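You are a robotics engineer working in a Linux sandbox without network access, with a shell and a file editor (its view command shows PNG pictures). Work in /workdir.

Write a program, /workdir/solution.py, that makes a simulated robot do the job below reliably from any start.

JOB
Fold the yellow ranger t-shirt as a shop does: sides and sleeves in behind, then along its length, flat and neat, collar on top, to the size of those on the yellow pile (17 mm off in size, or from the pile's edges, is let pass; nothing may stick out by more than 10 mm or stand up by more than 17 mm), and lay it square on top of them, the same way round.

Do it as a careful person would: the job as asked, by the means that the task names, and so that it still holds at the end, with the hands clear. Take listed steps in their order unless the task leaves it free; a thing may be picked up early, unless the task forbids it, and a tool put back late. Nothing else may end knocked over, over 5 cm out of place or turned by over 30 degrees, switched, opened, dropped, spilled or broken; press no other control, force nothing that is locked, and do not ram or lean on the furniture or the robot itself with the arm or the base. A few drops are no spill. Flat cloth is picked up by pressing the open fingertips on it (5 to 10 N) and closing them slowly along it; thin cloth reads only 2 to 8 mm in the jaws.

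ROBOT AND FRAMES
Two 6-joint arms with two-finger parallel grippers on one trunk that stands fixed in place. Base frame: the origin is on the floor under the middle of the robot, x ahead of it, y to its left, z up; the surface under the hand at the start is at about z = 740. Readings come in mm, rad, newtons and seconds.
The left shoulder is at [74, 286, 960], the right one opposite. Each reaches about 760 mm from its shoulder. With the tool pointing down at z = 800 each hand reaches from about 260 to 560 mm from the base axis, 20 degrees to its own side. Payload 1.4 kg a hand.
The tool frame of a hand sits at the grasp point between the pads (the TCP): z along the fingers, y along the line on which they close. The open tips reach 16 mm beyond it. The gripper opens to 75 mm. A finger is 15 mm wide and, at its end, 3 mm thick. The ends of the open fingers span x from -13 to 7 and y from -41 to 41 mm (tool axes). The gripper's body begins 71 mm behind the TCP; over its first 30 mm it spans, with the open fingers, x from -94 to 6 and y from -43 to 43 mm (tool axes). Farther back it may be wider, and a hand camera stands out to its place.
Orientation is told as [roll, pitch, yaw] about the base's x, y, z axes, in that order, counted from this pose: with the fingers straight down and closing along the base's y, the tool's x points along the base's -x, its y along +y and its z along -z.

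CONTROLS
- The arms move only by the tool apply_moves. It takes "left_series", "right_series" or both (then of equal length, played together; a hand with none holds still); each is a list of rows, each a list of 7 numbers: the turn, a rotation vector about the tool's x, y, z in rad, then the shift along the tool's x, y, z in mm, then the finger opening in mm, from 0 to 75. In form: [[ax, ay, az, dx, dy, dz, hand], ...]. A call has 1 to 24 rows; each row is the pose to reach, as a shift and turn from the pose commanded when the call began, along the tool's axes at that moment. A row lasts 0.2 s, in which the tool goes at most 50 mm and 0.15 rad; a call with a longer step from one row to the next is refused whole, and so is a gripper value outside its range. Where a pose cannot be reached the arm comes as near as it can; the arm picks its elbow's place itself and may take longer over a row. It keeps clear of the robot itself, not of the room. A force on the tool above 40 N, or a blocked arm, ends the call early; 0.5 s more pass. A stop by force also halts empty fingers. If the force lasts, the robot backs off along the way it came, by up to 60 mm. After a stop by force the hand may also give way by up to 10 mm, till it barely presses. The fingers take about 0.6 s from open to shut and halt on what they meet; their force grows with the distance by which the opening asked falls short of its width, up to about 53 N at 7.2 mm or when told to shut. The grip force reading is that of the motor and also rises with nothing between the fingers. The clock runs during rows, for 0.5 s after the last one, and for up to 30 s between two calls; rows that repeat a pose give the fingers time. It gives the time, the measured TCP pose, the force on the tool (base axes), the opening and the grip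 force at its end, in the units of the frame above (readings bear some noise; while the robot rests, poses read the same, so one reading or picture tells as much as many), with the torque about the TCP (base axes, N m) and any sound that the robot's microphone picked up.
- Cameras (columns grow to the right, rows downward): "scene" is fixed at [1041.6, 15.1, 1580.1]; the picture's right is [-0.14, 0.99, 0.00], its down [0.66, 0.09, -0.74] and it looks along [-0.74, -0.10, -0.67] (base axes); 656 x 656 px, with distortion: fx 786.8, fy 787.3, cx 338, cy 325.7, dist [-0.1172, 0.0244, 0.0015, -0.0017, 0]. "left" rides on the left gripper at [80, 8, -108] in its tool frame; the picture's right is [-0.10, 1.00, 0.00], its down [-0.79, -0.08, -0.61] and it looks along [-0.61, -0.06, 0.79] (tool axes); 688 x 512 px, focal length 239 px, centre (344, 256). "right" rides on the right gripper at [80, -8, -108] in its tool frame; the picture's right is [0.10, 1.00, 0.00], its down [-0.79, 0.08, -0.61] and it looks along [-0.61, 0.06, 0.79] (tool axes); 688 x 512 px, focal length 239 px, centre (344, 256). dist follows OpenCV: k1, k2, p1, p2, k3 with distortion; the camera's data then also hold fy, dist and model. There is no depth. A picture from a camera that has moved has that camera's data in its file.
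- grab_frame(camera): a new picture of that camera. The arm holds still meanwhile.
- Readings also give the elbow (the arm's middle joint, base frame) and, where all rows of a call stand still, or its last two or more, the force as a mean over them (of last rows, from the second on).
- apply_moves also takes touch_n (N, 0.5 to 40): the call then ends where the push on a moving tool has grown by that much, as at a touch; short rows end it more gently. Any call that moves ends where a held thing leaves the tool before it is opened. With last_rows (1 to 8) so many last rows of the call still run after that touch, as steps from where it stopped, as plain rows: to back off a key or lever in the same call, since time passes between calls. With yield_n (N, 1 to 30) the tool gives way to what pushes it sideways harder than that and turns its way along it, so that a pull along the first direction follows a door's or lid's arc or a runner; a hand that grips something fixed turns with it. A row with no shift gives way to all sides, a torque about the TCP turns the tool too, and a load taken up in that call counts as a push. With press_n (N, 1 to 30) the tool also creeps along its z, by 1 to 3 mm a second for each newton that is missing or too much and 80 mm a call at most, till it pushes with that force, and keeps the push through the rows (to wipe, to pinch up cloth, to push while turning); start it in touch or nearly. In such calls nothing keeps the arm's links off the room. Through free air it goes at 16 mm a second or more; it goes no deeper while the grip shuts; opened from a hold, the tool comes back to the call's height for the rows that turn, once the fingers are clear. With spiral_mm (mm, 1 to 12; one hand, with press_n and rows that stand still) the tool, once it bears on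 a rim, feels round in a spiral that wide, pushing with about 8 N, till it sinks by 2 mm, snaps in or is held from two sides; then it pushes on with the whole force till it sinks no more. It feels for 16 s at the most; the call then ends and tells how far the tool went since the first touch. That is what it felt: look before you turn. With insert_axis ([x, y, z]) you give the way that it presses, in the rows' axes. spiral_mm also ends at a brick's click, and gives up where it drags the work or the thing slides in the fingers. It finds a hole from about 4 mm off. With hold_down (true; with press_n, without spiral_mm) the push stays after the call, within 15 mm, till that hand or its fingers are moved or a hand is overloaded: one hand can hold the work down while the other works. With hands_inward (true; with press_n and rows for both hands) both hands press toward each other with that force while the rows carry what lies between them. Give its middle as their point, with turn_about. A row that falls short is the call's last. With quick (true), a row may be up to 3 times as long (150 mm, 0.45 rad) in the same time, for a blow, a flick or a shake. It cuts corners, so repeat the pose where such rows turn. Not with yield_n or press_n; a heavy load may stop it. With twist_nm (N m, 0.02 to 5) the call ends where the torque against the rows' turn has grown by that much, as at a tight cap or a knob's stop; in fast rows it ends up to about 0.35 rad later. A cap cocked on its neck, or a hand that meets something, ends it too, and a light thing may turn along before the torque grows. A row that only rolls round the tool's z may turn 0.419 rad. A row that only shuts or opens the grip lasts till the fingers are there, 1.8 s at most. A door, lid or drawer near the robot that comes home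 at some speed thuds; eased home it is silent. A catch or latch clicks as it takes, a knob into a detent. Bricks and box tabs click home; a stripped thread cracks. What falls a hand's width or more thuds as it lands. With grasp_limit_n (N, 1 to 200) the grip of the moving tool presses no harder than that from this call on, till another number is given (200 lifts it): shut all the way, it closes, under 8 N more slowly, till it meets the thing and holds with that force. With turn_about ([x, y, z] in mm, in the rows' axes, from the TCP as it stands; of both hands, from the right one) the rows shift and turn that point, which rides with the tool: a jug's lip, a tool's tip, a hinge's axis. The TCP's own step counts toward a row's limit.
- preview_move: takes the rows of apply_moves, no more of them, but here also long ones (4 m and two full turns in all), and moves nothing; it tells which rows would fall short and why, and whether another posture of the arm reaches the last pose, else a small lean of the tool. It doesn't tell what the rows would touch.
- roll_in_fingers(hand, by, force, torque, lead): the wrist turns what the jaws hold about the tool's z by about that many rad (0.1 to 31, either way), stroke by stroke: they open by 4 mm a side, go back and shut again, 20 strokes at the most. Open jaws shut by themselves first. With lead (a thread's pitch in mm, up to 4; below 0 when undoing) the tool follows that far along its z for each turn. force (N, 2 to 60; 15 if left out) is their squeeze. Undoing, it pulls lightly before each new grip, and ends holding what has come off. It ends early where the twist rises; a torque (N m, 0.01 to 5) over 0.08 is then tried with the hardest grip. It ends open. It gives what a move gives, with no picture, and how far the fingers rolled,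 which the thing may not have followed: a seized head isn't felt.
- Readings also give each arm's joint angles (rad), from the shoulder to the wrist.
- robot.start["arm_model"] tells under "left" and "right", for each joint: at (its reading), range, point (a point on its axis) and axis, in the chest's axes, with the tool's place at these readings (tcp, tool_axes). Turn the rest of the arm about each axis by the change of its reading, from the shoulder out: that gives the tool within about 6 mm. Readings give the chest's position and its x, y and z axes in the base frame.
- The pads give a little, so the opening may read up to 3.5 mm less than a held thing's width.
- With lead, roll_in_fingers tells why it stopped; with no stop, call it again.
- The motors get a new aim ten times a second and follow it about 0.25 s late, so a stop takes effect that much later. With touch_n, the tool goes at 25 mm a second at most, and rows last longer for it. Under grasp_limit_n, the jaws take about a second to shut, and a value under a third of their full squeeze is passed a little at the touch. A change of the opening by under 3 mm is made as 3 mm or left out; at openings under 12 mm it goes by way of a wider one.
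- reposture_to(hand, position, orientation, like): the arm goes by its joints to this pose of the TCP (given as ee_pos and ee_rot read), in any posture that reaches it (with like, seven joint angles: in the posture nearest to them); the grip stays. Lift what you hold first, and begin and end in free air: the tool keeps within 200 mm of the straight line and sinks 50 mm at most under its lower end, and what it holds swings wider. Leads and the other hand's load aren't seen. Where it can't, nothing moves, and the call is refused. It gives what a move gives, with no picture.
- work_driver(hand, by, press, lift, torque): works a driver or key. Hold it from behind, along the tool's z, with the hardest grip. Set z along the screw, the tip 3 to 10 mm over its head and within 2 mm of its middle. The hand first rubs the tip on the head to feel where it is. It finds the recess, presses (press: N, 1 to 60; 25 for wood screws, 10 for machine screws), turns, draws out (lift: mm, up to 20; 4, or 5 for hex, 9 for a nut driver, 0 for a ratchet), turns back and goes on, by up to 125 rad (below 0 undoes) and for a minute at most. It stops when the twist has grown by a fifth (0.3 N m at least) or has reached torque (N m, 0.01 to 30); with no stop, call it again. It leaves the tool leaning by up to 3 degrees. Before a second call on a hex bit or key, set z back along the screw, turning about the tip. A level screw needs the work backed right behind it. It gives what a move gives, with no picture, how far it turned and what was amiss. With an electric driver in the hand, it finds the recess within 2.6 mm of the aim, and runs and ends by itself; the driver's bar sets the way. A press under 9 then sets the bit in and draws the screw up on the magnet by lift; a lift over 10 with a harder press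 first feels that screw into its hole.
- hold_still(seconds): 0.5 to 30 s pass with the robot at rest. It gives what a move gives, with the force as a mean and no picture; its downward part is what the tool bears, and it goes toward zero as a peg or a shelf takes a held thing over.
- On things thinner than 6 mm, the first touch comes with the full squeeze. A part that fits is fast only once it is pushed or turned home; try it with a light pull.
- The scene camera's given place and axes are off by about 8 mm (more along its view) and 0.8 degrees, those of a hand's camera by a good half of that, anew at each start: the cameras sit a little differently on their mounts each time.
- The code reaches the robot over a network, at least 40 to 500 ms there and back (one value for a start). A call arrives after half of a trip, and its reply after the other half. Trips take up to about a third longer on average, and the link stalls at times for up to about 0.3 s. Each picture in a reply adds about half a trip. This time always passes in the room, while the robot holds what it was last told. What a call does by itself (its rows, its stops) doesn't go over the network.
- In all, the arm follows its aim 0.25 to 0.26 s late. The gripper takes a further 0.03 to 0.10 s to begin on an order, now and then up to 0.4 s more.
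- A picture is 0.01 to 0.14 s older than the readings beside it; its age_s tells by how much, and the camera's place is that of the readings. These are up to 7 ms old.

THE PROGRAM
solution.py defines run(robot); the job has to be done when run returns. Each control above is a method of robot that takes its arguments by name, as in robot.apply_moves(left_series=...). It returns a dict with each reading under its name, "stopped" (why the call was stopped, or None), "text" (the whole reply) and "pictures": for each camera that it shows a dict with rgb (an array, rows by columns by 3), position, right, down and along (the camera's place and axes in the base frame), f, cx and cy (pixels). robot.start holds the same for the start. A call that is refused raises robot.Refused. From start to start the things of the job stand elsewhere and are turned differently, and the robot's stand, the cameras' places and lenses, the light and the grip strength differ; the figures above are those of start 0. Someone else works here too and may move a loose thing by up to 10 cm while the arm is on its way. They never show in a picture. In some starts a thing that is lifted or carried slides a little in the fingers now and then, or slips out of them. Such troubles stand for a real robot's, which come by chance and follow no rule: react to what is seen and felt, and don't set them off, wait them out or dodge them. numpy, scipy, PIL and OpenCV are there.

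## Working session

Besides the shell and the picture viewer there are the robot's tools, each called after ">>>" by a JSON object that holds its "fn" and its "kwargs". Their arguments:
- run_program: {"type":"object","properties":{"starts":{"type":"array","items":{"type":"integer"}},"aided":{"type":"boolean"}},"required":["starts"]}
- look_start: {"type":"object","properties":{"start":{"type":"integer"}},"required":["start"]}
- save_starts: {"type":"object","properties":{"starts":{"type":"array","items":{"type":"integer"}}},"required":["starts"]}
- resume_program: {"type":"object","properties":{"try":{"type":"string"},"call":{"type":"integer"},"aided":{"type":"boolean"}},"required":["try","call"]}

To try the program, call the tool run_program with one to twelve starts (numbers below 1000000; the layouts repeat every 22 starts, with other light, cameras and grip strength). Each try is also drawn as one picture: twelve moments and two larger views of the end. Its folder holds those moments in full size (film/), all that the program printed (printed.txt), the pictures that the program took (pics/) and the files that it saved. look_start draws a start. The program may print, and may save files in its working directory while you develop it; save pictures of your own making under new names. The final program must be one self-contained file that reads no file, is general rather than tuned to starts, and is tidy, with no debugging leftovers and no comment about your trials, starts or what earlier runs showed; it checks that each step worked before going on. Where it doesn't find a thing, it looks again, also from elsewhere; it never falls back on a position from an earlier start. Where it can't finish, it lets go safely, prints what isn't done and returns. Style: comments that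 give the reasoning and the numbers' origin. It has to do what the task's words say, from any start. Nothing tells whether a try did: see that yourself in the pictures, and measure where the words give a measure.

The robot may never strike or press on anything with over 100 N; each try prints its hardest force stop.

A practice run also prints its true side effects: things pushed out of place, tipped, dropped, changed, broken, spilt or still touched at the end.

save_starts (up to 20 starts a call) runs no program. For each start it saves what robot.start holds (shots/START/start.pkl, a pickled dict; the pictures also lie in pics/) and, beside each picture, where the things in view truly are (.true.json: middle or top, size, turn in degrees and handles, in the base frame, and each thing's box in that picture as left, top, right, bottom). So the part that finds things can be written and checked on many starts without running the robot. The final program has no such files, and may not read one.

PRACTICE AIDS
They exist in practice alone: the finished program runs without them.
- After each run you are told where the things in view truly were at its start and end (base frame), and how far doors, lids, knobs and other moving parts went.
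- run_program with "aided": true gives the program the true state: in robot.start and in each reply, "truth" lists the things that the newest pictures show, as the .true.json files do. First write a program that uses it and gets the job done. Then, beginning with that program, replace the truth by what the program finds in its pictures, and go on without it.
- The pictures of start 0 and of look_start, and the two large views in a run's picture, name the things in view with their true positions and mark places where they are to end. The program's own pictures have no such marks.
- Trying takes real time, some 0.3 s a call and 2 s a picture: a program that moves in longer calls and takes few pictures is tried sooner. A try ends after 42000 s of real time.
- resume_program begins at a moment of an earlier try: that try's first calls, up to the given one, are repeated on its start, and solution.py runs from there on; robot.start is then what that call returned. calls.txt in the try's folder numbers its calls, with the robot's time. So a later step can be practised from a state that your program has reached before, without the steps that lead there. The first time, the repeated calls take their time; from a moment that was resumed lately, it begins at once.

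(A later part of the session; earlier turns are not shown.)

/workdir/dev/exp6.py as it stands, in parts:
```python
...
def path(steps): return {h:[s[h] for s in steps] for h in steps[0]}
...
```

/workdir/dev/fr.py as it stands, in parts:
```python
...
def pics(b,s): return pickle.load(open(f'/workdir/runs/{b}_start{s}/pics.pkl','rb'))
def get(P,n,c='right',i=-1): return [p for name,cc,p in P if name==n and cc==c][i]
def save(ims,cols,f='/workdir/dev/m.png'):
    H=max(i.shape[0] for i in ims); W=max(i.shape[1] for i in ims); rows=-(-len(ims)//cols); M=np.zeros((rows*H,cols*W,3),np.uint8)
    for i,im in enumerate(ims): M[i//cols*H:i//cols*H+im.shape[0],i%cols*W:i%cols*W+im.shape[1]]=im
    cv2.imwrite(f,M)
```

```bash
cd /workdir; cat src/a_geom.py src/b_vision.py
```

```text
import re
from itertools import product

import cv2
import numpy as np
from scipy import ndimage
from scipy.optimize import least_squares
from scipy.spatial import cKDTree
from scipy.spatial.transform import Rotation
from scipy.stats import theilslopes

# Lengths are mm and angles rad, in the base frame. A place on the shirt is
# (a, b): a from the hem toward the collar, b to the left of the middle line.

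HANDS = ('left', 'right')
SIDE = {'left': 1, 'right': -1}
UP = np.array([0, 0, 1.0])
TABLE = 743.0       # height of the fingertips on one flat shirt on the table
PILE_TOP = 802.0    # three folded shirts of 21 mm on the table
FOLDED = np.array([229.0, 189.0])   # length and width of a shirt on the pile

# Half the outline of the spread shirt, from the middle of the hem round to the
# back of the neck, measured in the hand cameras' pictures.
HALF_SHIRT = np.array([(0, 0), (0, 166.4), (264, 167), (248, 204), (342, 264), (399, 166),
                       (438, 66), (450, 55), (441, 39), (436, 14), (435, 0)], float)
SHIRT = np.vstack([HALF_SHIRT[1:], (HALF_SHIRT[1:-1] * [1, -1])[::-1]])

rad = np.radians


class Failed(Exception):
    """A step did not work and cannot be made good."""


# ------------------------------------------------------------------ geometry

def unit(angle):
    return np.array([np.cos(angle), np.sin(angle)])


def perp(u):
    return np.array([-u[1], u[0]])


def bearing(u):
    return np.arctan2(u[1], u[0])


def wrap(angle):
    return (angle + np.pi) % (2 * np.pi) - np.pi


def norm(x):
    return np.linalg.norm(x, axis=-1)


def turn(vector):
    """Rotation matrix of a rotation vector."""
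    return cv2.Rodrigues(np.asarray(vector, float))[0]


def turn_vector(matrix):
    return Rotation.from_matrix(matrix).as_rotvec()


class Frame:
    """An origin and a direction in the table's plane."""

    def __init__(self, origin, angle):
        self.origin, self.angle = np.array(origin, float), float(angle)
        self.u = unit(angle)
        self.v = perp(self.u)

    def at(self, a, b):
        return self.origin + a * self.u + b * self.v

    def local(self, points):
        return (points - self.origin) @ np.array([self.u, self.v]).T

    def world(self, points):
        return self.origin + points @ np.array([self.u, self.v])

    def __repr__(self): return '(%.0f,%.0f %.1f)' % (*self.origin, np.degrees(self.angle))  #dev


# ---------------------------------------------------------------- kinematics
# A "station" of a hand is [x, y, z, yaw, lean x, lean y]: the point between the
# fingertips, the hand's turn about the vertical, and the angle and direction in
# which the fingers point away from straight down. Stations interpolate linearly.
# The link lengths and joint ranges are those of robot.start["arm_model"].

STRAIGHT_DOWN = np.diag([-1.0, 1, -1])
TIPS = np.array([-1.0, 0, 16])          # between the fingertips, in tool axes
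WRIST = np.array([-44.1, 0, -166.3])    # where the last two axes meet, in tool axes
# Outer corners of the gripper's body, its rail and its camera, in tool axes.
HAND_CORNERS = np.array([(x, y * side, z) for side in (1, -1) for x, y, z in (
    (-94, 43, -71), (-94, 43, -130), (10, 65, -90), (100, 25, -95))], float)
BASE = {hand: np.array([60.0, 300 * SIDE[hand]]) for hand in HANDS}   # first axes
BEAM_EDGE = np.array([165.0, 845])      # x and z of the trunk's upper front edge
UPPER_ARM, FOREARM, WRIST_LINK, SHOULDER_OUT, SHOULDER_Z = 264.0, 252.2, 74.0, 20.0, 960.0


def pose_of(k):
    R = turn([k[5], -k[4], 0]) @ turn([0, 0, k[3]]) @ STRAIGHT_DOWN
    return k[:3] - R @ TIPS, R


def station_of(p, R, yaw_near=0.0):
    z = R[:, 2]
    across = max(norm(z[:2]), 1e-9)
    lean = z[:2] / across * np.arctan2(across, -z[2])
    yaw = bearing((turn([lean[1], -lean[0], 0]).T @ R @ STRAIGHT_DOWN)[:, 0])
    return np.r_[p + R @ TIPS, yaw_near + wrap(yaw - yaw_near), lean]


def moved(k, xy=(0, 0), z=0.0):
    return k + np.r_[xy, z, 0, 0, 0]


def posture(hand, p, R):
    """Elbow-up solution: the arm's stretch, its joint angles, their axes and points on these."""
    wrist, z = p + R @ WRIST, R[:, 2]
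    azimuth = bearing(wrist[:2] - BASE[hand])
    out, across = np.r_[unit(azimuth), 0], np.r_[perp(unit(azimuth)), 0]
    link = z - (z @ across) * across
    link /= norm(link)
    shoulder = np.r_[BASE[hand], SHOULDER_Z] + SHOULDER_OUT * out
    pitch_point = wrist - WRIST_LINK * link
    span = pitch_point - shoulder
    stretch = norm(span)
    at_shoulder = np.arccos(np.clip((UPPER_ARM**2 + stretch**2 - FOREARM**2) / (2 * UPPER_ARM * stretch), -1, 1))
    at_elbow = np.arccos(np.clip((UPPER_ARM**2 + FOREARM**2 - stretch**2) / (2 * UPPER_ARM * FOREARM), -1, 1))
    q2 = np.arctan2(span @ out, span[2]) - at_shoulder
    q3 = np.pi - at_elbow + 0.24        # the forearm is cranked by 0.24 rad
    q4 = np.arctan2(link @ out, link[2]) % (2 * np.pi) - q2 - q3
    swing = np.cross(across, link)
    q6 = np.arctan2(np.cross(swing, R[:, 0]) @ z, swing @ R[:, 0])
    elbow = shoulder + UPPER_ARM * (np.sin(q2) * out + np.cos(q2) * UP)
    return (stretch, np.array([azimuth, q2, q3, q4, np.arcsin(z @ across), q6]),
            np.array([UP, across, across, across, swing, z]),
            np.array([shoulder - SHOULDER_OUT * out, shoulder, elbow, pitch_point, wrist, wrist]))


def displaced(p, R, axes, points, error):
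    """The tool's pose when the joints stand off their readings by small offsets.

    The readings are trimmed so that a hand that points straight down in front of its
    shoulder is where it reads: a fixed shift cancels the wrist's offsets there."""
    spin = axes * error[:6, None]
    trim = error[13:16] - error[3:6] @ TRIMMED[3:]
    return p + np.cross(spin, p - points).sum(0) + trim, turn(spin.sum(0)) @ R


def tool_travel(p, R):
    """How the tool of the left arm moves with each joint, in mm a rad."""
    axes, points = posture('left', p, R)[2:]
    return np.cross(axes, p - points)


TRIMMED = tool_travel(np.array([400.0, 300, 780]), STRAIGHT_DOWN)


# -------------------------------------------------------------------- vision

def colour_masks(rgb):
    """The smoothed picture, and where it shows cloth and bare table.

    Yellow cloth and its green print lack blue, which tells them from the grey
    table in any light; orange wood lacks green as well."""
    image = cv2.GaussianBlur(rgb.astype(np.float32), (0, 0), 0.8) + 2
    r, g, b = np.moveaxis(image, 2, 0)
    cloth = (b < 0.62 * g) & (g > 0.66 * r) & (g > 30)
    cloth = cv2.morphologyEx(cloth.astype(np.uint8), cv2.MORPH_OPEN, np.ones((3, 3), np.uint8)) > 0
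    bare = (b > 0.7 * g) & (g > 0.75 * np.median(g[cloth] if cloth.any() else g))
    return image, cloth, bare


def cloth_edges(image, cloth):
    """Sub-pixel points where cloth borders on bare table, and their outward normals."""
    contours, _ = cv2.findContours(cloth.astype(np.uint8), cv2.RETR_EXTERNAL, cv2.CHAIN_APPROX_NONE)
    steps = np.arange(-4, 4.1, 0.5)
    points, normals = [np.zeros((0, 2))], [np.zeros((0, 2))]
    for contour in contours:
        if cv2.contourArea(contour) < 300:
            continue
        line = ndimage.gaussian_filter1d(contour[:, 0].astype(float), 2, axis=0, mode='wrap')
        along = np.roll(line, -2, 0) - np.roll(line, 2, 0)
        out = along[:, ::-1] * [-1, 1] / (norm(along)[:, None] + 1e-9)
        probe = line[:, None] + steps[:, None] * out[:, None]
        g, b = (ndimage.map_coordinates(image[..., c], [probe[..., 1], probe[..., 0]], order=1, mode='nearest')
                for c in (1, 2))
        yellow = g - b
        inner, outer = yellow[:, :3].mean(1), yellow[:, -3:].mean(1)
        # Outside must lie table, not the picture's border or a dark finger.
        good = (((probe > 1) & (probe < np.array(cloth.shape[::-1]) - 2)).all((1, 2))
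                & (g[:, -1] > 0.62 * g[:, 0]) & (b[:, -1] > 0.66 * g[:, -1]) & (inner - outer > 12))
        share = np.clip((yellow - outer[:, None]) / (inner - outer + 1e-6)[:, None], 0, 1)
        points.append((line + (share.sum(1) * 0.5 - 3.8)[:, None] * out)[good])
        normals.append(out[good])
    return np.vstack(points), np.vstack(normals)


class View:
    """One picture of a hand camera, with what is needed to lay it onto a level plane."""

    def __init__(self, hand, picture):
        self.hand = hand
        self.focal, self.centre = picture['f'], np.array([picture['cx'], picture['cy']])
        place, axes = camera_pose(picture)
        R = axes @ hand.mount[1].T
        self.tool = (place - R @ hand.mount[0], R)
        self.joints = posture(hand.name, *self.tool)[2:]
        self.image, self.cloth, self.bare = colour_masks(picture['rgb'])
        self.edge, self.outward = cloth_edges(self.image, self.cloth)

    def camera(self, error=None):
        """Place, axes and focal length of the camera, put right by the hand's errors."""
        e = self.hand.error if error is None else error
        p, R = displaced(*self.tool, *self.joints, e)
        return (p + R @ (self.hand.mount[0] + e[6:9]), R @ self.hand.mount[1] @ turn(e[9:12]),
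                self.focal * (1 + e[12]))

    def on_plane(self, pixels, z, error=None):
        place, axes, focal = self.camera(error)
        rays = np.c_[(pixels - self.centre) / focal, np.ones(len(pixels))] @ axes.T
        return place[:2] + rays[:, :2] * ((z - place[2]) / np.minimum(rays[:, 2], -1e-3))[:, None]

    def pixels(self, xy, z):
        place, axes, focal = self.camera()
        q = (np.concatenate([xy, np.full_like(xy[..., :1], z)], -1) - place) @ axes
        return q[..., :2] / np.maximum(q[..., 2:], 1) * focal + self.centre

    def sample(self, layer, xy, z):
        at = self.pixels(xy, z).astype(np.float32)
        return cv2.remap(layer.astype(np.float32), at[..., 0], at[..., 1], cv2.INTER_LINEAR)

    def outline(self, z):
        """The cloth's edge on the plane z: points, outward normals and a pixel's size in mm."""
        points = self.on_plane(self.edge, z)
        along = self.on_plane(self.edge + self.outward[:, ::-1] * [-1, 1], z) - points
        out = self.on_plane(self.edge + self.outward, z) - points
        normals = along[:, ::-1] * [-1, 1] / (norm(along)[:, None] + 1e-9)
        size = (normals * out).sum(1)
        return points, normals * np.sign(size)[:, None], np.abs(size)

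    def edge_beyond(self, xy, outward, z, reach=30):
        """How far the cloth's edge lies from a point in the direction outward, or None."""
        points, normals, _ = self.outline(z)
        ahead, aside = Frame(xy, bearing(outward)).local(points).T
        near = (abs(ahead) < reach) & (abs(aside) < 7) & (normals @ outward > 0.3)
        return float(np.median(ahead[near])) if near.sum() >= 4 else None

    def print_middle(self, xy, z):
        """The middle of the green print within a folded shirt's reach of a point, or None."""
        grid = xy + 2.0 * np.stack(np.mgrid[-70:71, -70:71], -1)
        green = self.sample(self.cloth & (self.image[..., 1] > 1.1 * self.image[..., 0]), grid, z) > 0.5
        return grid[green].mean(0) if green.sum() > 150 else None

    def fingertips(self):
        """Pixels of the two wide-open fingertips, or None."""
        light = self.image[..., :2].max(2)
        tips = []
        for x, y in np.round(self.tip_pixels(NO_ERROR)).astype(int):
            patch = light[y - 22:y + 40, x - 25:x + 26]
            dark, bright = np.percentile(patch, [8, 70])
            labels, count = ndimage.label(patch < dark + 0.35 * (bright - dark))
            if bright < 1.4 * dark or not labels[-1].any():
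                return None
            rows, columns = np.nonzero(labels == np.bincount(labels[-1][labels[-1] > 0]).argmax())
            if rows.min() == 0:
                return None
            tips.append([x - 25 + columns[rows <= rows.min() + 2].mean(), y - 22 + rows.min()])
        return np.array(tips)

    def tip_pixels(self, error):
        q = (OPEN_TIPS - self.hand.mount[0] - error[6:9]) @ (self.hand.mount[1] @ turn(error[9:12]))
        return q[:, :2] / q[:, 2:] * self.focal * (1 + error[12]) + self.centre


# The corners of the open fingertips that stand highest in the picture, in tool axes.
OPEN_TIPS = np.array([[3.0, -39.3, 16], [3.0, 39.3, 16]])

# Spread of a hand's errors: six joint offsets, the camera's shift and turn on its
# mount, its focal length, and a shift of the whole arm. They follow the stated
# tolerances: degrees in the wrist, millimetres and half a degree for the camera.
ERROR_SPREAD = np.r_[rad([0.8, 0.4, 0.5, 2.7, 1.5, 2.4]), 3, 3, 6, rad([0.3] * 3), 0.01, 2, 4, 2]
NO_ERROR = np.zeros(len(ERROR_SPREAD))


def camera_pose(picture):
    u, _, vt = np.linalg.svd(np.array([picture['right'], picture['down'], picture['along']]).T)
    return np.array(picture['position'], float), u @ vt


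class Template:
    """An outline, clockwise seen from above, as dense points with outward normals."""

    def __init__(self, corners):
        points, normals = [], []
        for a, b in zip(corners, np.roll(corners, -1, 0)):
            count = max(1, int(norm(b - a)))
            points.append(a + ((np.arange(count) + 0.5) / count)[:, None] * (b - a))
            normals.append(np.tile(perp(b - a) / norm(b - a), (count, 1)))
        self.corners, self.points, self.normals = corners, np.vstack(points), np.vstack(normals)
        # Normals count in the match, so that an edge is not taken for the one that faces it.
        self.tree = cKDTree(np.c_[self.points, 15 * self.normals])

    def match(self, frame, points, normals):
        """For edge points: the distance to the outline, and its nearest points and normals."""
        distance, index = self.tree.query(np.c_[frame.local(points), 15 * frame.local(normals + frame.origin)])
        return distance, self.points[index], self.normals[index]

    def fit(self, frame, points, normals, reach=(60, 40, 25, 15, 12, 12)):
        """Pull the frame onto the edge points; also gives the share of the outline that is seen there."""
        for limit in reach:
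            distance, near, facing = self.match(frame, points, normals)
            use = distance < limit
            if use.sum() < 30:
                return frame, 0.0
            q, n = frame.local(points[use]), facing[use]
            gap = ((q - near[use]) * n).sum(1)
            weight = 1 / np.sqrt(1 + (4 * gap / limit)**2)
            lever = (q[:, 0] * n[:, 1] - q[:, 1] * n[:, 0]) / 200
            A = np.c_[n, lever] * weight[:, None]
            da, db, swing = np.linalg.solve(A.T @ A + 0.3 * np.eye(3), A.T @ (gap * weight))
            frame = Frame(frame.at(da, db), frame.angle + swing / 200)
        return frame, float(np.mean(cKDTree(frame.local(points)).query(self.points)[0] < 8))

    def agreement(self, frame, points, normals):
        """The share of the edge points near the outline that lie right on it."""
        distance = self.match(frame, points, normals)[0]
        return float(np.sum(distance < 10) / max(np.sum(distance < 40), 30))

    def search(self, views, z, ignore=()):
        """The frame in which the outline best covers cloth and is ringed by table; and a score, 1 at best."""
        cell, corner, size = 8.0, np.array([-200.0, -1100]), 93
        grid = corner + cell * np.stack(np.mgrid[:170, :250], -1)
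        evidence = np.zeros(grid.shape[:2], np.float32)
        for view in views:
            evidence += view.sample(view.cloth.astype(int) - view.bare, grid, z)
        evidence = np.clip(evidence, -1, 1)
        for polygon in ignore:
            cv2.fillPoly(evidence, [np.round((polygon - corner) / cell)[:, ::-1].astype(np.int32)], 0)
        middle, best = self.points.mean(0), (-1, None)
        for angle in rad(np.arange(-180, 180, 6)):
            inside = np.zeros((size, size), np.float32)
            polygon = Frame((size // 2, size // 2), angle).world((self.corners - middle) / cell)
            cv2.fillPoly(inside, [np.round(polygon[:, ::-1]).astype(np.int32)], 1)
            kernel = 2 * inside - cv2.dilate(inside, np.ones((9, 9), np.uint8))
            score = cv2.filter2D(evidence, -1, kernel, borderType=cv2.BORDER_CONSTANT) / np.abs(kernel).sum()
            i = np.unravel_index(score.argmax(), score.shape)
            if score[i] > best[0]:
                best = (score[i], Frame(Frame(grid[i], angle).at(*-middle), angle))
        return best[1], float(best[0])


def calibrate(views, shirt):
    """Fit the shirt's frame and both hands' errors to all pictures of the spread shirt.

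    The readings are off by degrees, which is centimetres on the table. The shirt is
    a flat target of known outline, and the fingertips show how each camera is mounted."""
    hands = list({view.hand.name: view.hand for view in views}.values())
    tips = [view.fingertips() for view in views]
    for limit in (70, 35, 18, 12):
        matches = []
        for view in views:
            points, normals, size = (x[::3] for x in view.outline(TABLE))
            distance, near, facing = SPREAD.match(shirt, points, normals)
            use = (distance < limit) & (size < 8)
            matches.append((view.edge[::3][use], near[use], facing[use], size[use]))

        def unpack(x):
            return Frame(x[:2], x[2] / 200), {h.name: e * ERROR_SPREAD for h, e in zip(hands, x[3:].reshape(len(hands), -1))}

        def residuals(x):
            frame, errors = unpack(x)
            parts = []
            for view, tip, (pixels, near, facing, size) in zip(views, tips, matches):
                error = errors[view.hand.name]
                gap = ((frame.local(view.on_plane(pixels, TABLE, error)) - near) * facing).sum(1) / (size + 0.7)
                # Neighbouring edge points share their errors, hence the small weight.
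                parts.append(0.4 * gap / (1 + (8 * gap / limit)**2)**0.25)
                if tip is not None:
                    parts.append(np.tanh((view.tip_pixels(error) - tip).ravel() / 15) * 7)
            return np.concatenate(parts + [x[3:]])

        x = np.r_[shirt.origin, shirt.angle * 200, np.concatenate([h.error / ERROR_SPREAD for h in hands])]
        shirt, errors = unpack(least_squares(residuals, x, max_nfev=6).x)
        for hand in hands:
            hand.recalibrate(errors[hand.name])
    return shirt


class Oblong(Frame):
    """A roughly oblong outline. The frame sits in the middle of its rear edge."""

    def __init__(self, points, normals, angle):
        # Four times the normals' direction is the same on all four sides.
        angle += np.angle(np.exp(4j * (np.arctan2(normals[:, 1], normals[:, 0]) - angle)).sum()) / 4
        for _ in range(3):
            frame = Frame((0, 0), angle)
            q, n = frame.local(points), frame.local(normals)
            sides = [q[n @ facing > 0.8] for facing in ((-1, 0), (1, 0), (0, 1), (0, -1))]
            if min(map(len, sides)) < 15:
                raise Failed('the cloth does not show four edges')
            slopes = [theilslopes(*side[::max(1, len(side) // 60)].T[::-1])[0] for side in sides[2:]]
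            angle += np.mean(slopes)
        rear, front, left, right = (np.median(side[:, i // 2]) for i, side in enumerate(sides))
        super().__init__(frame.at(rear, (left + right) / 2), frame.angle)
        self.length, self.width = front - rear, left - right
        self.points, self.normals = self.local(points), n
        self.middle = self.at(self.length / 2, 0)

    def side_at(self, a, side):
        """Where the left (side 1) or the right (side -1) edge runs at a."""
        near = (abs(self.points[:, 0] - a) < 30) & (side * self.normals[:, 1] > 0.7)
        return np.median(self.points[near, 1]) if near.sum() > 4 else side * self.width / 2

    def __repr__(self): return Frame.__repr__(self) + ' %.0f x %.0f' % (self.length, self.width)  #dev


SPREAD = Template(SHIRT)
ON_PILE = Template(np.array([(-1, 1), (1, 1), (1, -1), (-1, -1)]) * FOLDED / 2)
```

```bash
cd /workdir; sed -n '/def off_pile/,/^FOLD_LINE/p' src/d_job_024.py; cat dev/sum.sh dev/tr.sh dev/lg.sh dev/e.py dev/load.py; ls runs | tail -30
```

```text
    def off_pile(self, points):
        """How far points lie outside the pile's outline."""
        return norm(np.maximum(abs(self.pile.local(points) - [FOLDED[0] / 2, 0]) - FOLDED / 2, 0))

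    def headroom(self, hand, k):
        """How far the hand's body and camera stay above the table and the pile, less a margin."""
        p, R = pose_of(k)
        points = p + HAND_CORNERS @ R.T
        ground = np.clip(PILE_TOP - 2 * np.maximum(self.off_pile(points[:, :2]) - 20, 0), TABLE, None)
        return (points[:, 2] - ground).min() - 8

    def lay_on_pile(self):
        rig, hand = self.rig, self.rig.right
        self.find_pile(self.shirt.world(np.array([(-20, 120), (260, 120), (260, -120), (-20, -120)])))
        packet, pile = self.measure_packet(), self.pile
        D.name('H')  #dev
        depth, lift, ell, longest, off, probe = D.var('T', (45, 60, 175, 200, 44, 0))
        lean = rad(55)
        grip = np.array([0, max(packet.side_at(30, -1), -98)]) + (5 + depth) * unit(rad(40))
        p0 = packet.world(grip)
        p1 = pile.world(grip + [(pile.length - packet.length) / 2 - 4, 3])

        def jaws(xy, z, heading, opening, lean, plain=False):
            """The lower fingertip at xy, z."""
            k = np.r_[xy, z, heading + inward - np.pi / 2 + roll, unit(heading + inward) * lean]
            k[:3] += pose_of(k)[1][:, 1] * opening / 2
            return k if plain else hand.station(k[:2], k[2], k[3], k[4:])

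        options = []
        for inward, roll, last in product(rad([40, 30, 20, 10, 0]), rad([0, 15]), rad([45, 35, 25])):
            depth = grip[0] / np.cos(inward) - 4 * np.sin(2 * inward)
            start, away = packet.world(grip - (depth + 24) * unit(inward)), p1 - (depth + 28) * unit(pile.angle + inward)
            ks = [jaws(start, z, packet.angle, 60, lean, True) for z in (TABLE - 10, TABLE + 60)] + [
                jaws(p1, PILE_TOP + 12, pile.angle, 0, last, True), jaws(away, PILE_TOP + 15, pile.angle, 38, last, True)]
            ease = min(self.headroom(hand, moved(ks[0], z=10)) / 200, *(min(hand.slack(k), hand.clearance(k)) for k in ks))
            options.append((min(ease, 0) * 10 + (inward - roll) * .3 + last * .5, inward, roll, last, depth, ease))
        _, inward, roll, last, depth, ease = max(options)
        D.say('OPT', np.degrees([inward, roll, last]).round(), round(ease, 2))
        start = packet.world(grip - (depth + 24) * unit(inward))
        at = lambda xy, z, opening=60: jaws(xy, z, packet.angle, opening, lean)
        rig.jump(hand, at(start, TABLE + 60))
        z = rig.touch_down({hand: at(start, TABLE)}, load=0, opening=60, depth=12)[hand] - at(start, 0)[2]
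        rig.skim(hand, at(start, z + 2), at(p0, z + 2))
        D.shot(rig, 'under', 'right')
        rig.play({hand: [(at(p0, z - 3 + (60 - width) * 0.1, width), width) for width in (50, 40, 30, 18, 0, 0)]})
        D.say('PINCH right T op 60 gap', hand.gap)
        off = rad(off)
        first, final = packet.angle + off, pile.angle + off
        Q0, Q1 = p0 + unit(first) * ell, p1 + unit(final) * ell
        Qb = Q1 + unit(final) * 25
        entry = (bearing(Q0 - Qb) + final) / 2

        def plan(lead):
            Qa = Qb + unit(entry) * lead
            way = [(Q0, first + (bearing(Q0 - Qa) - first) * s) for s in (.25, .5, .75)]
            way += [((1 - s)**2 * Q0 + 2 * s * (1 - s) * Qa + s**2 * Qb, bearing((1 - s) * (Q0 - Qa) + s * (Qa - Qb))) for s in np.linspace(0, 1, 11)]
            way += [(Qb, entry + (final - entry) * s) for s in (.33, .66, 1)] + [(Q1, final)]
            path = []
            for Q, heading in way:
                xy = Q - unit(heading) * ell
                gap = self.off_pile(xy)
                z = min(max(PILE_TOP + lift - 0.7 * max(gap - 30, 0), TABLE + 40), PILE_TOP + 12 + min(28, norm(xy - p1)) + 0.3 * norm(Q - Qb) * (norm(xy - p1) > 26))
                k = jaws(xy, z, heading - off, 0, last if gap < 30 else rad(45))
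                path.append(moved(k, z=max(0, -self.headroom(hand, k))))
            return path

        for lead in range(longest, 39, -20):
            path = plan(min(lead, 0.55 * norm(Q0 - Qb)))
            if min(map(hand.slack, path)) > -0.02:
                break
        D.say('WAY', lead, np.round(path)[::2, :3].astype(int).tolist(), round(min(map(hand.slack, path)), 2), 'turn', np.degrees(entry - final).round(), 'room', round(min(self.headroom(hand, k) for k in path)))
        path = [jaws(p0, TABLE + 25, packet.angle, 0, rad(55))] + path
        if probe:
            for a, b in ((0, 5), (5, 9), (9, 13), (13, 15), (15, 18)):
                rig.go({hand: path[a:b]}, speed=120)
                D.shot(rig, 'probe', 'right'); D.say('PROBE planned', np.degrees(hand.key[3] - inward - roll + np.pi / 2).round())
        else:
            rig.go({hand: path}, speed=120)
        D.shot(rig, 'down', 'right')
        k, w = hand.key, unit(pile.angle + inward)
        c = pose_of(k)[1][:, 1]
        c = c * np.sign(c[2])
        wide = moved(k, 14 * c[:2], 14 * c[2])
        rig.play({hand: [(moved(k, 6 * c[:2], 6 * c[2]), 22), (wide, 38), (wide, 38)]})
        rig.go({hand: [hand.station(wide[:2] - w * d, wide[2] + z, wide[3], wide[4:] * share) for d, z, share in ((20, 0, 1), (depth + 10, 3, 1), (depth + 28, 10, 1), (depth + 30, 50, .7), (depth + 15, 100, .4))]}, speed=120)
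        self.placed = True

    def measure_placed(self):
        pile, z = self.pile, PILE_TOP + 14
        points, normals, _ = self.rig.look(self.rig.right, pile.middle, pile.angle + rad(D.var('Y', 0)), 350, z).outline(z)
        D.name('end')  #dev
        near = norm(points - pile.middle) < 200
        placed = Oblong(points[near], normals[near], pile.angle)
        D.say('placed', placed, 'off', pile.local(placed.middle).round(), np.degrees(placed.angle - pile.angle).round(1))
        return placed

    def square_up(self):
        rig, hand, pile = self.rig, self.rig.right, self.pile
        placed = self.measure_placed()
        spots = [(a, -78) for a in (150, 85, 25)] + [(a, 78) for a in (25, 85, 150)]
        stations = [moved(hand.station(placed.at(a, b), PILE_TOP + 62, pile.angle), z=-60) for a, b in spots]
        rig.jump(hand, moved(stations[0], z=60))
        rig.go({hand: [moved(k, z=z) for k in stations for z in (50, 20, -4, 20, 50)]}, opening=14, speed=120)
        self.measure_placed()
        rig.look(hand, pile.middle, rad(60), 300, PILE_TOP)
        D.name('end2')


FOLD_LINE = 100
b=$1; shift; for d in /workdir/runs/${b}_start*; do s=${d##*start}; echo -n "$s L$((s%22)): "; grep -h "after S\|packet (\|OPT\|PINCH\|WAY\|TRUE H \|TRUE end \|placed (\|stopped\|Failed:\|Error" $d/log.txt | sed -E 's/^ *[0-9.]+ w *[0-9]+ //; s/PINCH (.).* op [0-9]+ gap /\1/; s/ c \[.* hd/ hd/; s/ cor .*, / p/; s/after S.*first/S/; s/TRUE //; s/\[\[.*\]\] //; s/packet \(.* (.*)\)/pk \1/; s/placed \([^)]*\)/pl/; s/ room.*//; s/.*(stopped.{30}).*/\1/' | tr '\n' ';' | cut -c1-420; echo; done
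grep -h "TRUE\|PROBE\|placed\|WAY\|packet\|PINCH\|Error\|Failed\|stopped\|VAR\|drawn\|edge" /workdir/runs/$1/log.txt | sed -E 's/^ *[0-9.]+ w *[0-9]+ //; s/ cor .* pile/ pile/; s/TRUE //; s/\[\[[0-9]+, .*\]\] //' | cut -c1-200
# lg.sh run pattern n : compact log lines from the pattern on
grep -A$3 -m1 "$2" /workdir/runs/$1/log.txt | sed -E 's/^ *([0-9.]+) w *[0-9]+ /\1 /; s/run\/[a-z_]*//; s/[a-z_]*\/([a-z_]*) \|/\1/; s/ \((right|left) hand\): the force.*//; s/ cor .*//' | cut -c1-${4:-170}
import sys,glob,re; sys.path.insert(0,'/workdir/dev')
from fr import *
# e.py cols res name batch[:start] ... : last view of that name in the frame of the pile's true final pose
cols,res,name=int(sys.argv[1]),float(sys.argv[2]),sys.argv[3]; ims=[]; R=[]
for a in sys.argv[4:]: R+=[a.split(':')] if ':' in a else [(a,d.split('start')[1]) for d in sorted(glob.glob(f'/workdir/runs/{a}_start*'))]
for b,s in R:
    P=pics(b,s); T=open(f'/workdir/runs/{b}_start{s}/log.txt').read()
    for nm in name.split(','):
        try: p=get(P,nm)
        except IndexError: continue
        if nm=='H': x,y,t=map(float,re.findall(r'packet \((-?\d+),(-?\d+) (\S+)\)',T)[-1]); th=np.radians(t); o=np.array([x,y])+110*np.array([np.cos(th),np.sin(th)]); z=755
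        else: x,y,t=map(float,re.findall(r"pile \('\[(-?\d+),(-?\d+),\d+\]', (\S+)\)",T)[-1]); o,th,z=(x,y),np.radians(t),816
        im=inframe(p,o,th,z,(-145,145),(-125,125),res,1000)
        cv2.rectangle(im,(int((125-94.5)/res),int((145-114.5)/res)),(int((125+94.5)/res),int((145+114.5)/res)),(255,0,0),1)
        cv2.putText(im,f'{b} {s} {nm}',(3,12),0,0.45,(0,0,255),1); ims.append(im)
save(ims,cols)
import sys,glob,re,pickle; sys.path.insert(0,'/workdir/dev')
from fr import *
G={}; exec(open('/workdir/src/a_geom.py').read()+open('/workdir/src/b_vision.py').read(),G); globals().update({k:v for k,v in G.items() if not k.startswith('__')})
class H: pass
def view(p,name='right',error=None):
    h=H(); h.name=name; h.mount=p['mount']; h.error=p['error'] if error is None else error
    return View(h,dict(p['raw'],rgb=p['rgb']))
020_start3528
020_start3555
021_start3555
022_start3555
023_start3555
024_start3583
024_start3606
024_start3608
024_start3639
024_start3653
024_start3689
024_start3701
024_start3735
024_start3743
024_start3773
024_start3802
024_start3814
025_start3653
026_start3847
026_start3870
026_start3872
026_start3903
026_start3917
026_start3953
026_start3963
026_start3989
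026_start4016
026_start4043
026_start4054
026_start4078
```

```bash
cd /workdir; bash dev/sum.sh 024; python dev/e.py 6 1.2 end 024; cat dev/fr.py
```

```text
3583 L19: l4.6;r4.0;S [101.  85.] tip [331. 251.];l3.0;r3.0;l0.0;r3.6;l0.0;l0.0;l0.0;<run_path>.Failed: the fingers got no hold of the cloth;

3606 L20: r0.0;r2.7;l4.6;S [94. 92.] tip [333. 254.];r2.3;l3.0;l0.8;r2.3;l0.0;l0.0;l0.0;<run_path>.Failed: the fingers got no hold of the cloth;

3608 L0: r3.9;l3.9;S [82. 88.] tip [336. 253.];r3.8;l2.3;l3.1;r2.9;pk 3.4 202 x 195;H top 782.0 hd 4.6 p-30.0);OPT [40.  0. 45.] 0.08;stopped in row 2 (right hand): the fo;r7.5;WAY 200 0.01 turn 34.0;end top 838.0 hd 41.9 p-46.0);pl 222 x 191 off [101. -18.] -12.2;end top 836.0 hd 43.9 p-46.0);pl 224 x 192 off [100. -18.] -11.7;

3639 L9: l3.8;r4.0;S [97. 79.] tip [327. 242.];l2.9;r3.5;l2.2;r2.6;pk -6.9 208 x 191;H top 780.0 hd -2.5 p-22.0);OPT [40.  0. 45.] 0.12;r8.2;WAY 200 0.01 turn 36.0;end top 840.0 hd -38.6 p-44.0);pl 241 x 187 off [109. -18.] -12.2;end top 840.0 hd -35.0 p-44.0);pl 240 x 188 off [109. -18.] -11.2;

3653 L1: r4.0;l3.2;S [97. 90.] tip [332. 253.];r2.5;l2.2;l3.1;r3.8;pk 2.0 212 x 198;H top 780.0 hd 7.2 p29.0);OPT [10.  0. 45.] 0.01;stopped in row 2 (right hand): the fo;r7.0;WAY 200 0.31 turn -1.0;end top 832.0 hd 39.3 p29.0);pl 211 x 195 off [99. 15.] 8.5;end top 832.0 hd 39.4 p29.0);pl 211 x 196 off [100.  15.] 8.1;

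3689 L15: r4.0;l4.4;S [85. 88.] tip [338. 252.];r2.3;l3.0;l3.1;r3.1;pk 5.1 213 x 192;H top 779.0 hd 7.9 p19.0);OPT [ 0. 15. 45.] 0.0;r8.0;WAY 200 0.03 turn 8.0;end top 839.0 hd 28.6 p19.0);pl 203 x 198 off [102.   5.] 11.1;end top 837.0 hd 28.5 p19.0);pl 203 x 196 off [104.   7.] 9.7;

3701 L5: l4.0;r3.4;S [97. 80.] tip [334. 255.];l2.7;r3.0;l3.0;r3.4;pk -9.1 210 x 207;H top 776.0 hd -3.9 p15.0);OPT [30.  0. 35.] 0.06;r6.7;WAY 200 0.17 turn 7.0;end top 834.0 hd 20.4 p15.0);pl 212 x 201 off [103.   5.] 8.2;end top 832.0 hd 20.4 p15.0);pl 213 x 201 off [103.   5.] 6.9;

3735 L17: l3.1;r4.1;S [98. 80.] tip [328. 249.];l3.1;r2.7;l0.7;r2.4;l3.4;pk -5.9 210 x 197;H top 775.0 hd -2.4 p13.0);OPT [30.  0. 45.] 0.04;stopped in row 2 (right hand): the fo;r7.5;WAY 200 0.04 turn 13.0;end top 836.0 hd 15.6 p11.0);pl 210 x 194 off [101.  -0.] 3.2;end top 829.0 hd 16.1 p11.0);pl 211 x 194 off [100.   0.] 3.1;

3743 L3: l2.8;r3.1;S [98. 80.] tip [335. 256.];l2.8;r2.4;l2.1;r2.8;pk -8.0 208 x 207;H top 780.0 hd -5.6 p18.0);OPT [40.  0. 45.] 0.05;r7.0;WAY 200 0.1 turn 9.0;end top 837.0 hd 24.3 p17.0);pl 201 x 204 off [97.  0.] 7.5;end top 833.0 hd 25.2 p17.0);<run_path>.Failed: the cloth does not show four edges;

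3773 L11: r3.6;l3.9;S [95. 89.] tip [335. 254.];r2.8;l3.2;l3.4;r3.4;pk 4.7 207 x 204;H top 781.0 hd 7.1 p-11.0);OPT [40. 15. 45.] 0.03;r7.5;WAY 200 0.03 turn 22.0;end top 835.0 hd -11.6 p-17.0);pl 221 x 198 off [108. -12.] -1.3;end top 833.0 hd -12.7 p-17.0);pl 218 x 199 off [108. -13.] -1.7;

3802 L18: r3.7;l4.1;S [93. 84.] tip [335. 254.];r2.4;l3.4;l1.7;r2.4;pk 5.6 212 x 201;H top 793.0 hd 7.8 p11.0);OPT [20.  0. 45.] 0.08;stopped in row 2 (right hand): the fo;r7.8;WAY 200 0.47 turn 6.0;end top 838.0 hd 10.9 p12.0);pl 207 x 204 off [94.  9.] -0.3;end top 834.0 hd 10.5 p12.0);pl 209 x 203 off [93.  9.] -0.5;

3814 L8: r3.8;l3.2;S [101.  80.] tip [336. 252.];r2.7;l3.0;l3.0;r3.2;pk -1.9 210 x 204;H top 786.0 hd -0.4 p5.0);OPT [40.  0. 45.] -0.0;r7.8;WAY 200 0.05 turn 13.0;end top 842.0 hd 4.3 p5.0);pl 208 x 208 off [107.  -5.] 0.6;end top 838.0 hd 4.2 p5.0);pl 206 x 207 off [107.  -5.] -0.0;

import sys,pickle,numpy as np,cv2
sys.path.insert(0,'/workdir/dev')
def cam(p):
    u,_,vt=np.linalg.svd(np.array([p['right'],p['down'],p['along']]).T); return np.array(p['position']),u@vt
def inframe(p,o,th,z,ar,br,res=1.0,step=50):
    a,b=np.meshgrid(np.arange(ar[1],ar[0],-res),np.arange(br[1],br[0],-res),indexing='ij'); u=np.array([np.cos(th),np.sin(th)])
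    c,R=cam(p); Q=(np.stack([o[0]+a*u[0]-b*u[1],o[1]+a*u[1]+b*u[0],np.full_like(a,z)],-1)-c)@R; w=np.maximum(Q[...,2],1)
    im=cv2.remap(np.ascontiguousarray(p['rgb'][...,::-1]),(Q[...,0]/w*p['f']+p['cx']).astype(np.float32),(Q[...,1]/w*p['f']+p['cy']).astype(np.float32),cv2.INTER_CUBIC)
    for ga in range(-100,600,step):
        for gb in range(-300,301,step): cv2.drawMarker(im,(int((br[1]-gb)/res),int((ar[1]-ga)/res)),(255,0,0) if ga%100 else (0,0,255),cv2.MARKER_CROSS,5,1)
    return im
def pics(b,s): return pickle.load(open(f'/workdir/runs/{b}_start{s}/pics.pkl','rb'))
def get(P,n,c='right',i=-1): return [p for name,cc,p in P if name==n and cc==c][i]
def save(ims,cols,f='/workdir/dev/m.png'):
    H=max(i.shape[0] for i in ims); W=max(i.shape[1] for i in ims); rows=-(-len(ims)//cols); M=np.zeros((rows*H,cols*W,3),np.uint8)
    for i,im in enumerate(ims): M[i//cols*H:i//cols*H+im.shape[0],i%cols*W:i%cols*W+im.shape[1]]=im
    cv2.imwrite(f,M)
```

View /workdir/dev/m.png

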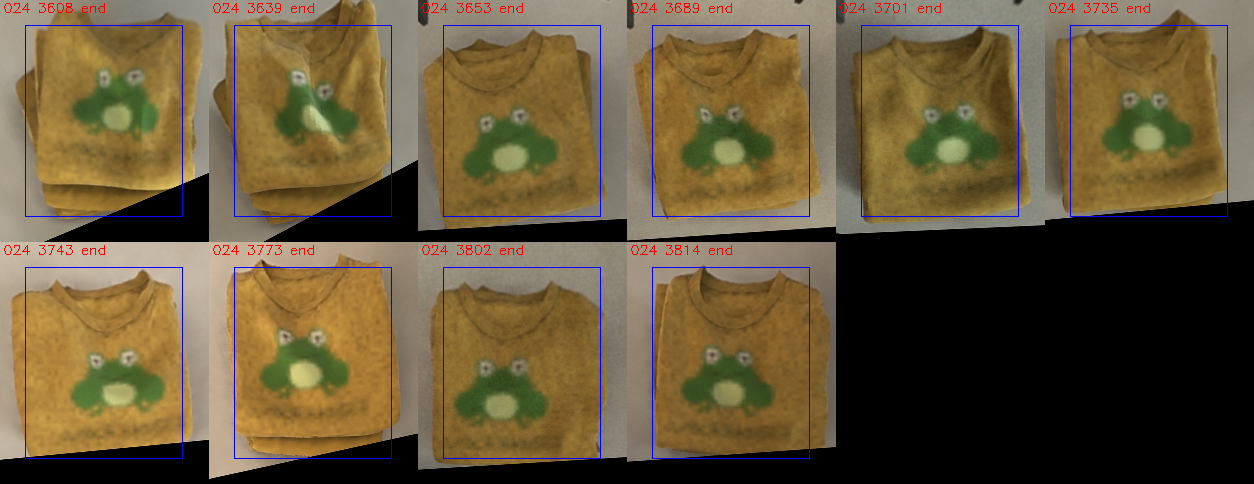

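```bash
cd /workdir; cat > /tmp/a.py <<'E'
import sys; sys.path.insert(0,'/workdir/dev')
from fr import *
ims=[]
for s in (3653,3689,3735,3802):
    p=get(pics('024',s),'down'); im=np.ascontiguousarray(p['rgb'][...,::-1]); print(s,np.round(p['position']),np.round(p['key'],2)); ims.append(im)
save(ims,2)
E
python /tmp/a.py
```

```text
3653 [ 212. -570.  903.] [ 3.2714e+02 -5.8198e+02  8.1400e+02 -8.9000e-01  6.1000e-01  4.9000e-01]
3689 [ 212. -668.  890.] [ 3.3854e+02 -7.0602e+02  8.1400e+02 -9.6000e-01  7.4000e-01  2.7000e-01]
3735 [ 239. -566.  903.] [ 3.6229e+02 -5.6185e+02  8.1400e+02 -8.3000e-01  5.8000e-01  5.3000e-01]
3802 [ 161. -460.  897.] [ 2.7903e+02 -4.8357e+02  8.1400e+02 -1.0200e+00  6.7000e-01  4.1000e-01]
```

View /workdir/dev/m.png

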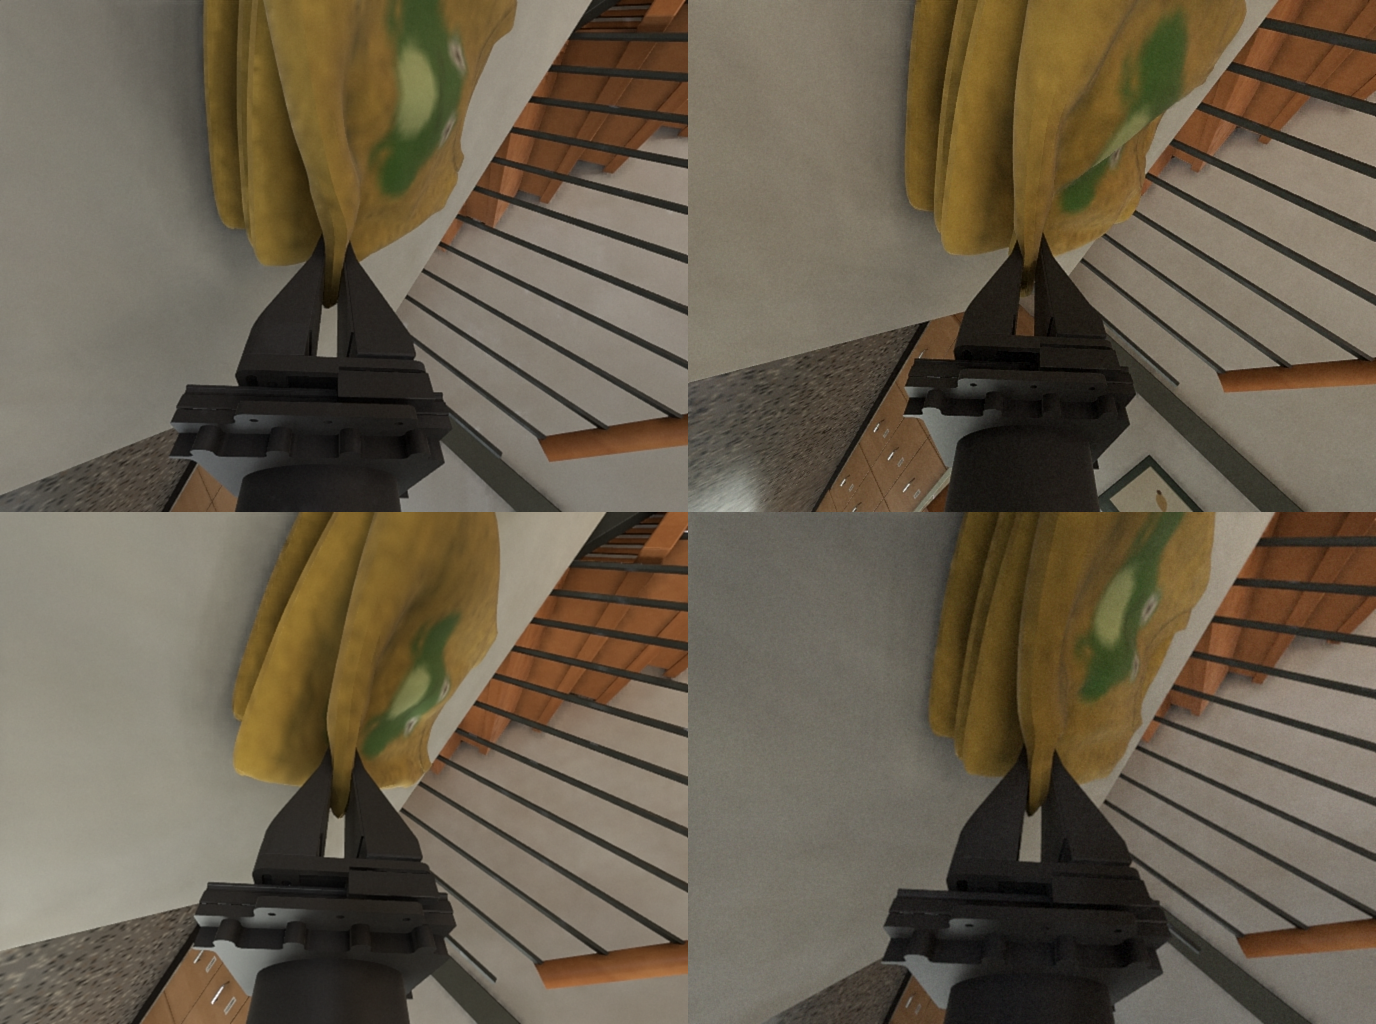

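```bash
cd /workdir; cat dev/lay.py | head -30; sed -n 1,60p dev/fake.py
```

```text
import json,numpy as np
L={}
for n in range(22):
    T={}
    for k in (n,n+22):
      for c in('scene','left','right'):
        try:
            for t in json.load(open(f'/workdir/shots/{k}/pics/000_{c}.true.json'))['things']: T[str(t['centre'])]=t
        except FileNotFoundError: pass
    P=[t for t in T.values() if 'folded' in t['name']]; t=[t for t in T.values() if 'ranger' in t['name']][0]
    oc=np.array(t['own_corners'])[:,:2]; hem=(oc[0]+oc[1])/2; u=np.array(t['neck'][:2])-hem
    p=max(P,key=lambda t:t['centre'][2]) if P else None
    L[n]=(hem,np.arctan2(u[1],u[0]),p and np.array(p['centre'][:2]),p and np.radians(p['yaw']+90),[x['name'] for x in T.values() if 'shirt' not in x['name']])
if __name__=='__main__':
    for n,(h,th,pc,pt,o) in L.items(): print(n,h.round(),round(np.degrees(th)),pc,pt and round(np.degrees(pt)),o)
import sys,pickle,json,os,inspect,numpy as np,cv2,time
sys.path.insert(0,'/workdir/dev')
from lay import L
from scipy.spatial.transform import Rotation
# dry run: an ideal arm, cloth drawn where the program expects it
class Fake:
    class Refused(Exception): pass
    def __init__(s,M,n):
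        s.M=M; s.start=pickle.load(open(f'/workdir/shots/{n}/start.pkl','rb')); s.lay=L[n]; s.r=dict(s.start); s.R0=M['STRAIGHT_DOWN']
        s.P={h:(np.array(s.r[h+'_ee_pos']),Rotation.from_euler('xyz',s.r[h+'_ee_rot']).as_matrix()@s.R0) for h in('left','right')}; s.mount={}
        for h,(p,R) in s.P.items(): c,A=M['camera_pose'](s.start['pictures'][h]); s.mount[h]=(R.T@(c-p),R.T@A)
    def out(s):
        for h,(p,R) in s.P.items(): s.r[h+'_ee_pos']=(p+[0,0,max(0,743-(p+R@s.M['TIPS'])[2])]).tolist(); s.r[h+'_ee_rot']=Rotation.from_matrix(R@s.R0).as_euler('xyz').tolist()
        return dict(s.r)
    def reposture_to(s,hand,position,orientation,like): s.P[hand]=(np.array(position),Rotation.from_euler('xyz',orientation).as_matrix()@s.R0); s.r['t']+=1.5; s.r[hand+'_joint angles']=like; return s.out()
    def apply_moves(s,**kw):
        for h in('left','right'):
            rows=kw.get(h+'_series')
            if rows:
                a=np.array([[0]*7]+rows); assert len(rows)<=24; T=s.M['turn']
                assert np.linalg.norm(np.diff(a[:,3:6],axis=0),axis=1).max()<=50,'step'
                w=max(np.linalg.norm(s.M['turn_vector'](T(x[:3]).T@T(y[:3]))) for x,y in zip(a,a[1:])); assert w<=0.15,('turn',w)
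                p,R=s.P[h]; s.P[h]=(p+R@a[-1,3:6],R@T(a[-1,:3])); n=len(rows); s.r[h+'_finger_gap']=max(4,rows[-1][6])
                if 'insert_axis' in kw and n==3: s.P[h]=(s.P[h][0]+30*R@kw['insert_axis'],s.P[h][1])
        s.r['t']+=n*.2+.8; return s.out()
    def hold_still(s,seconds): return s.out()
    def grab_frame(s,camera):
        M=s.M; F=M['Frame']
        if camera=='scene': return {'pictures':{'scene':s.start['pictures']['scene']}}
        st=inspect.stack(); names=[f.function for f in st]; job=[f.frame.f_locals['self'] for f in st if type(f.frame.f_locals.get('self')).__name__=='Job'][0]
        p,R=s.P[camera]; c=p+R@s.mount[camera][0]; A=R@s.mount[camera][1]
        v,u=np.mgrid[:512:2,:688:2]; ray=np.stack([(u-344)/239,(v-256)/239,np.ones(u.shape)],-1)@A.T; im=np.full((256,344,3),(150,140,130),np.uint8)
        def draw(poly,z,col):
            xy=c[:2]+ray[...,:2]*((z-c[2])/np.minimum(ray[...,2],-1e-3))[...,None]; m=np.zeros((2400,2400),np.uint8); cv2.fillPoly(m,[np.round(poly+1200).astype(np.int32)],1)
            im[cv2.remap(m,(xy[...,0]+1200).astype(np.float32),(xy[...,1]+1200).astype(np.float32),cv2.INTER_NEAREST)>0]=col
        box=lambda a0,a1,w:np.array([(a0,w),(a1,w),(a1,-w),(a0,-w)],float); Y=(170,130,40); S=M['SHIRT']; placed=getattr(job,'placed',False)
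        if 'fold_second_side' in names: sh=job.shirt.world(np.c_[S[:,0],np.maximum(S[:,1]*job.side,-96)*job.side])
        elif 'fold_in_half' in names and 'view' in names and s.r['left_finger_gap']<6: sh=job.shirt.world(box(100,332,94))
        elif 'swing_round' in names or 'fold_in_half' in names: sh=job.shirt.world(box(0,432,94))
        elif 'square_up' in names: sh=None; placed=True
        elif 'lay_on_pile' in names or 'measure_packet' in names: sh=job.shirt.world(box(0,215,94))
        else: sh=F(s.lay[0],s.lay[1]).world(S)
        if not placed: draw(sh,743,Y)
        pile=F(s.lay[2],s.lay[3]) if s.lay[2] is not None else F((512,-476),0)
        for z in (750,765,780,792): draw(pile.world(box(-113,102,90)),z,Y)
        draw(pile.world(box(-60,0,40)),802,(50,110,45))
        return {'pictures':{camera:dict(rgb=cv2.resize(im,(688,512)),position=c,right=A[:,0],down=A[:,1],along=A[:,2],f=239.,cx=344.5,cy=256.5)}}
if __name__=='__main__':
    for n in sys.argv[1:]:
        d=f'/tmp/dry_start{n}'; os.makedirs(d,exist_ok=True); os.chdir(d); M={}; exec(open('/workdir/solution.py').read(),M)
        M['pickle']=type('P',(),{'dump':staticmethod(lambda *a:0)}); f=Fake(M,int(n)%22); M['run'](f)
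        print('--',n,'t',round(f.r['t']),[l.strip()[:3]+l.strip()[11:].replace('PATH slack','') for l in open('log.txt') if 'PATH' in l or 'UNR' in l or 'OPT' in l or 'MODE' in l])
```

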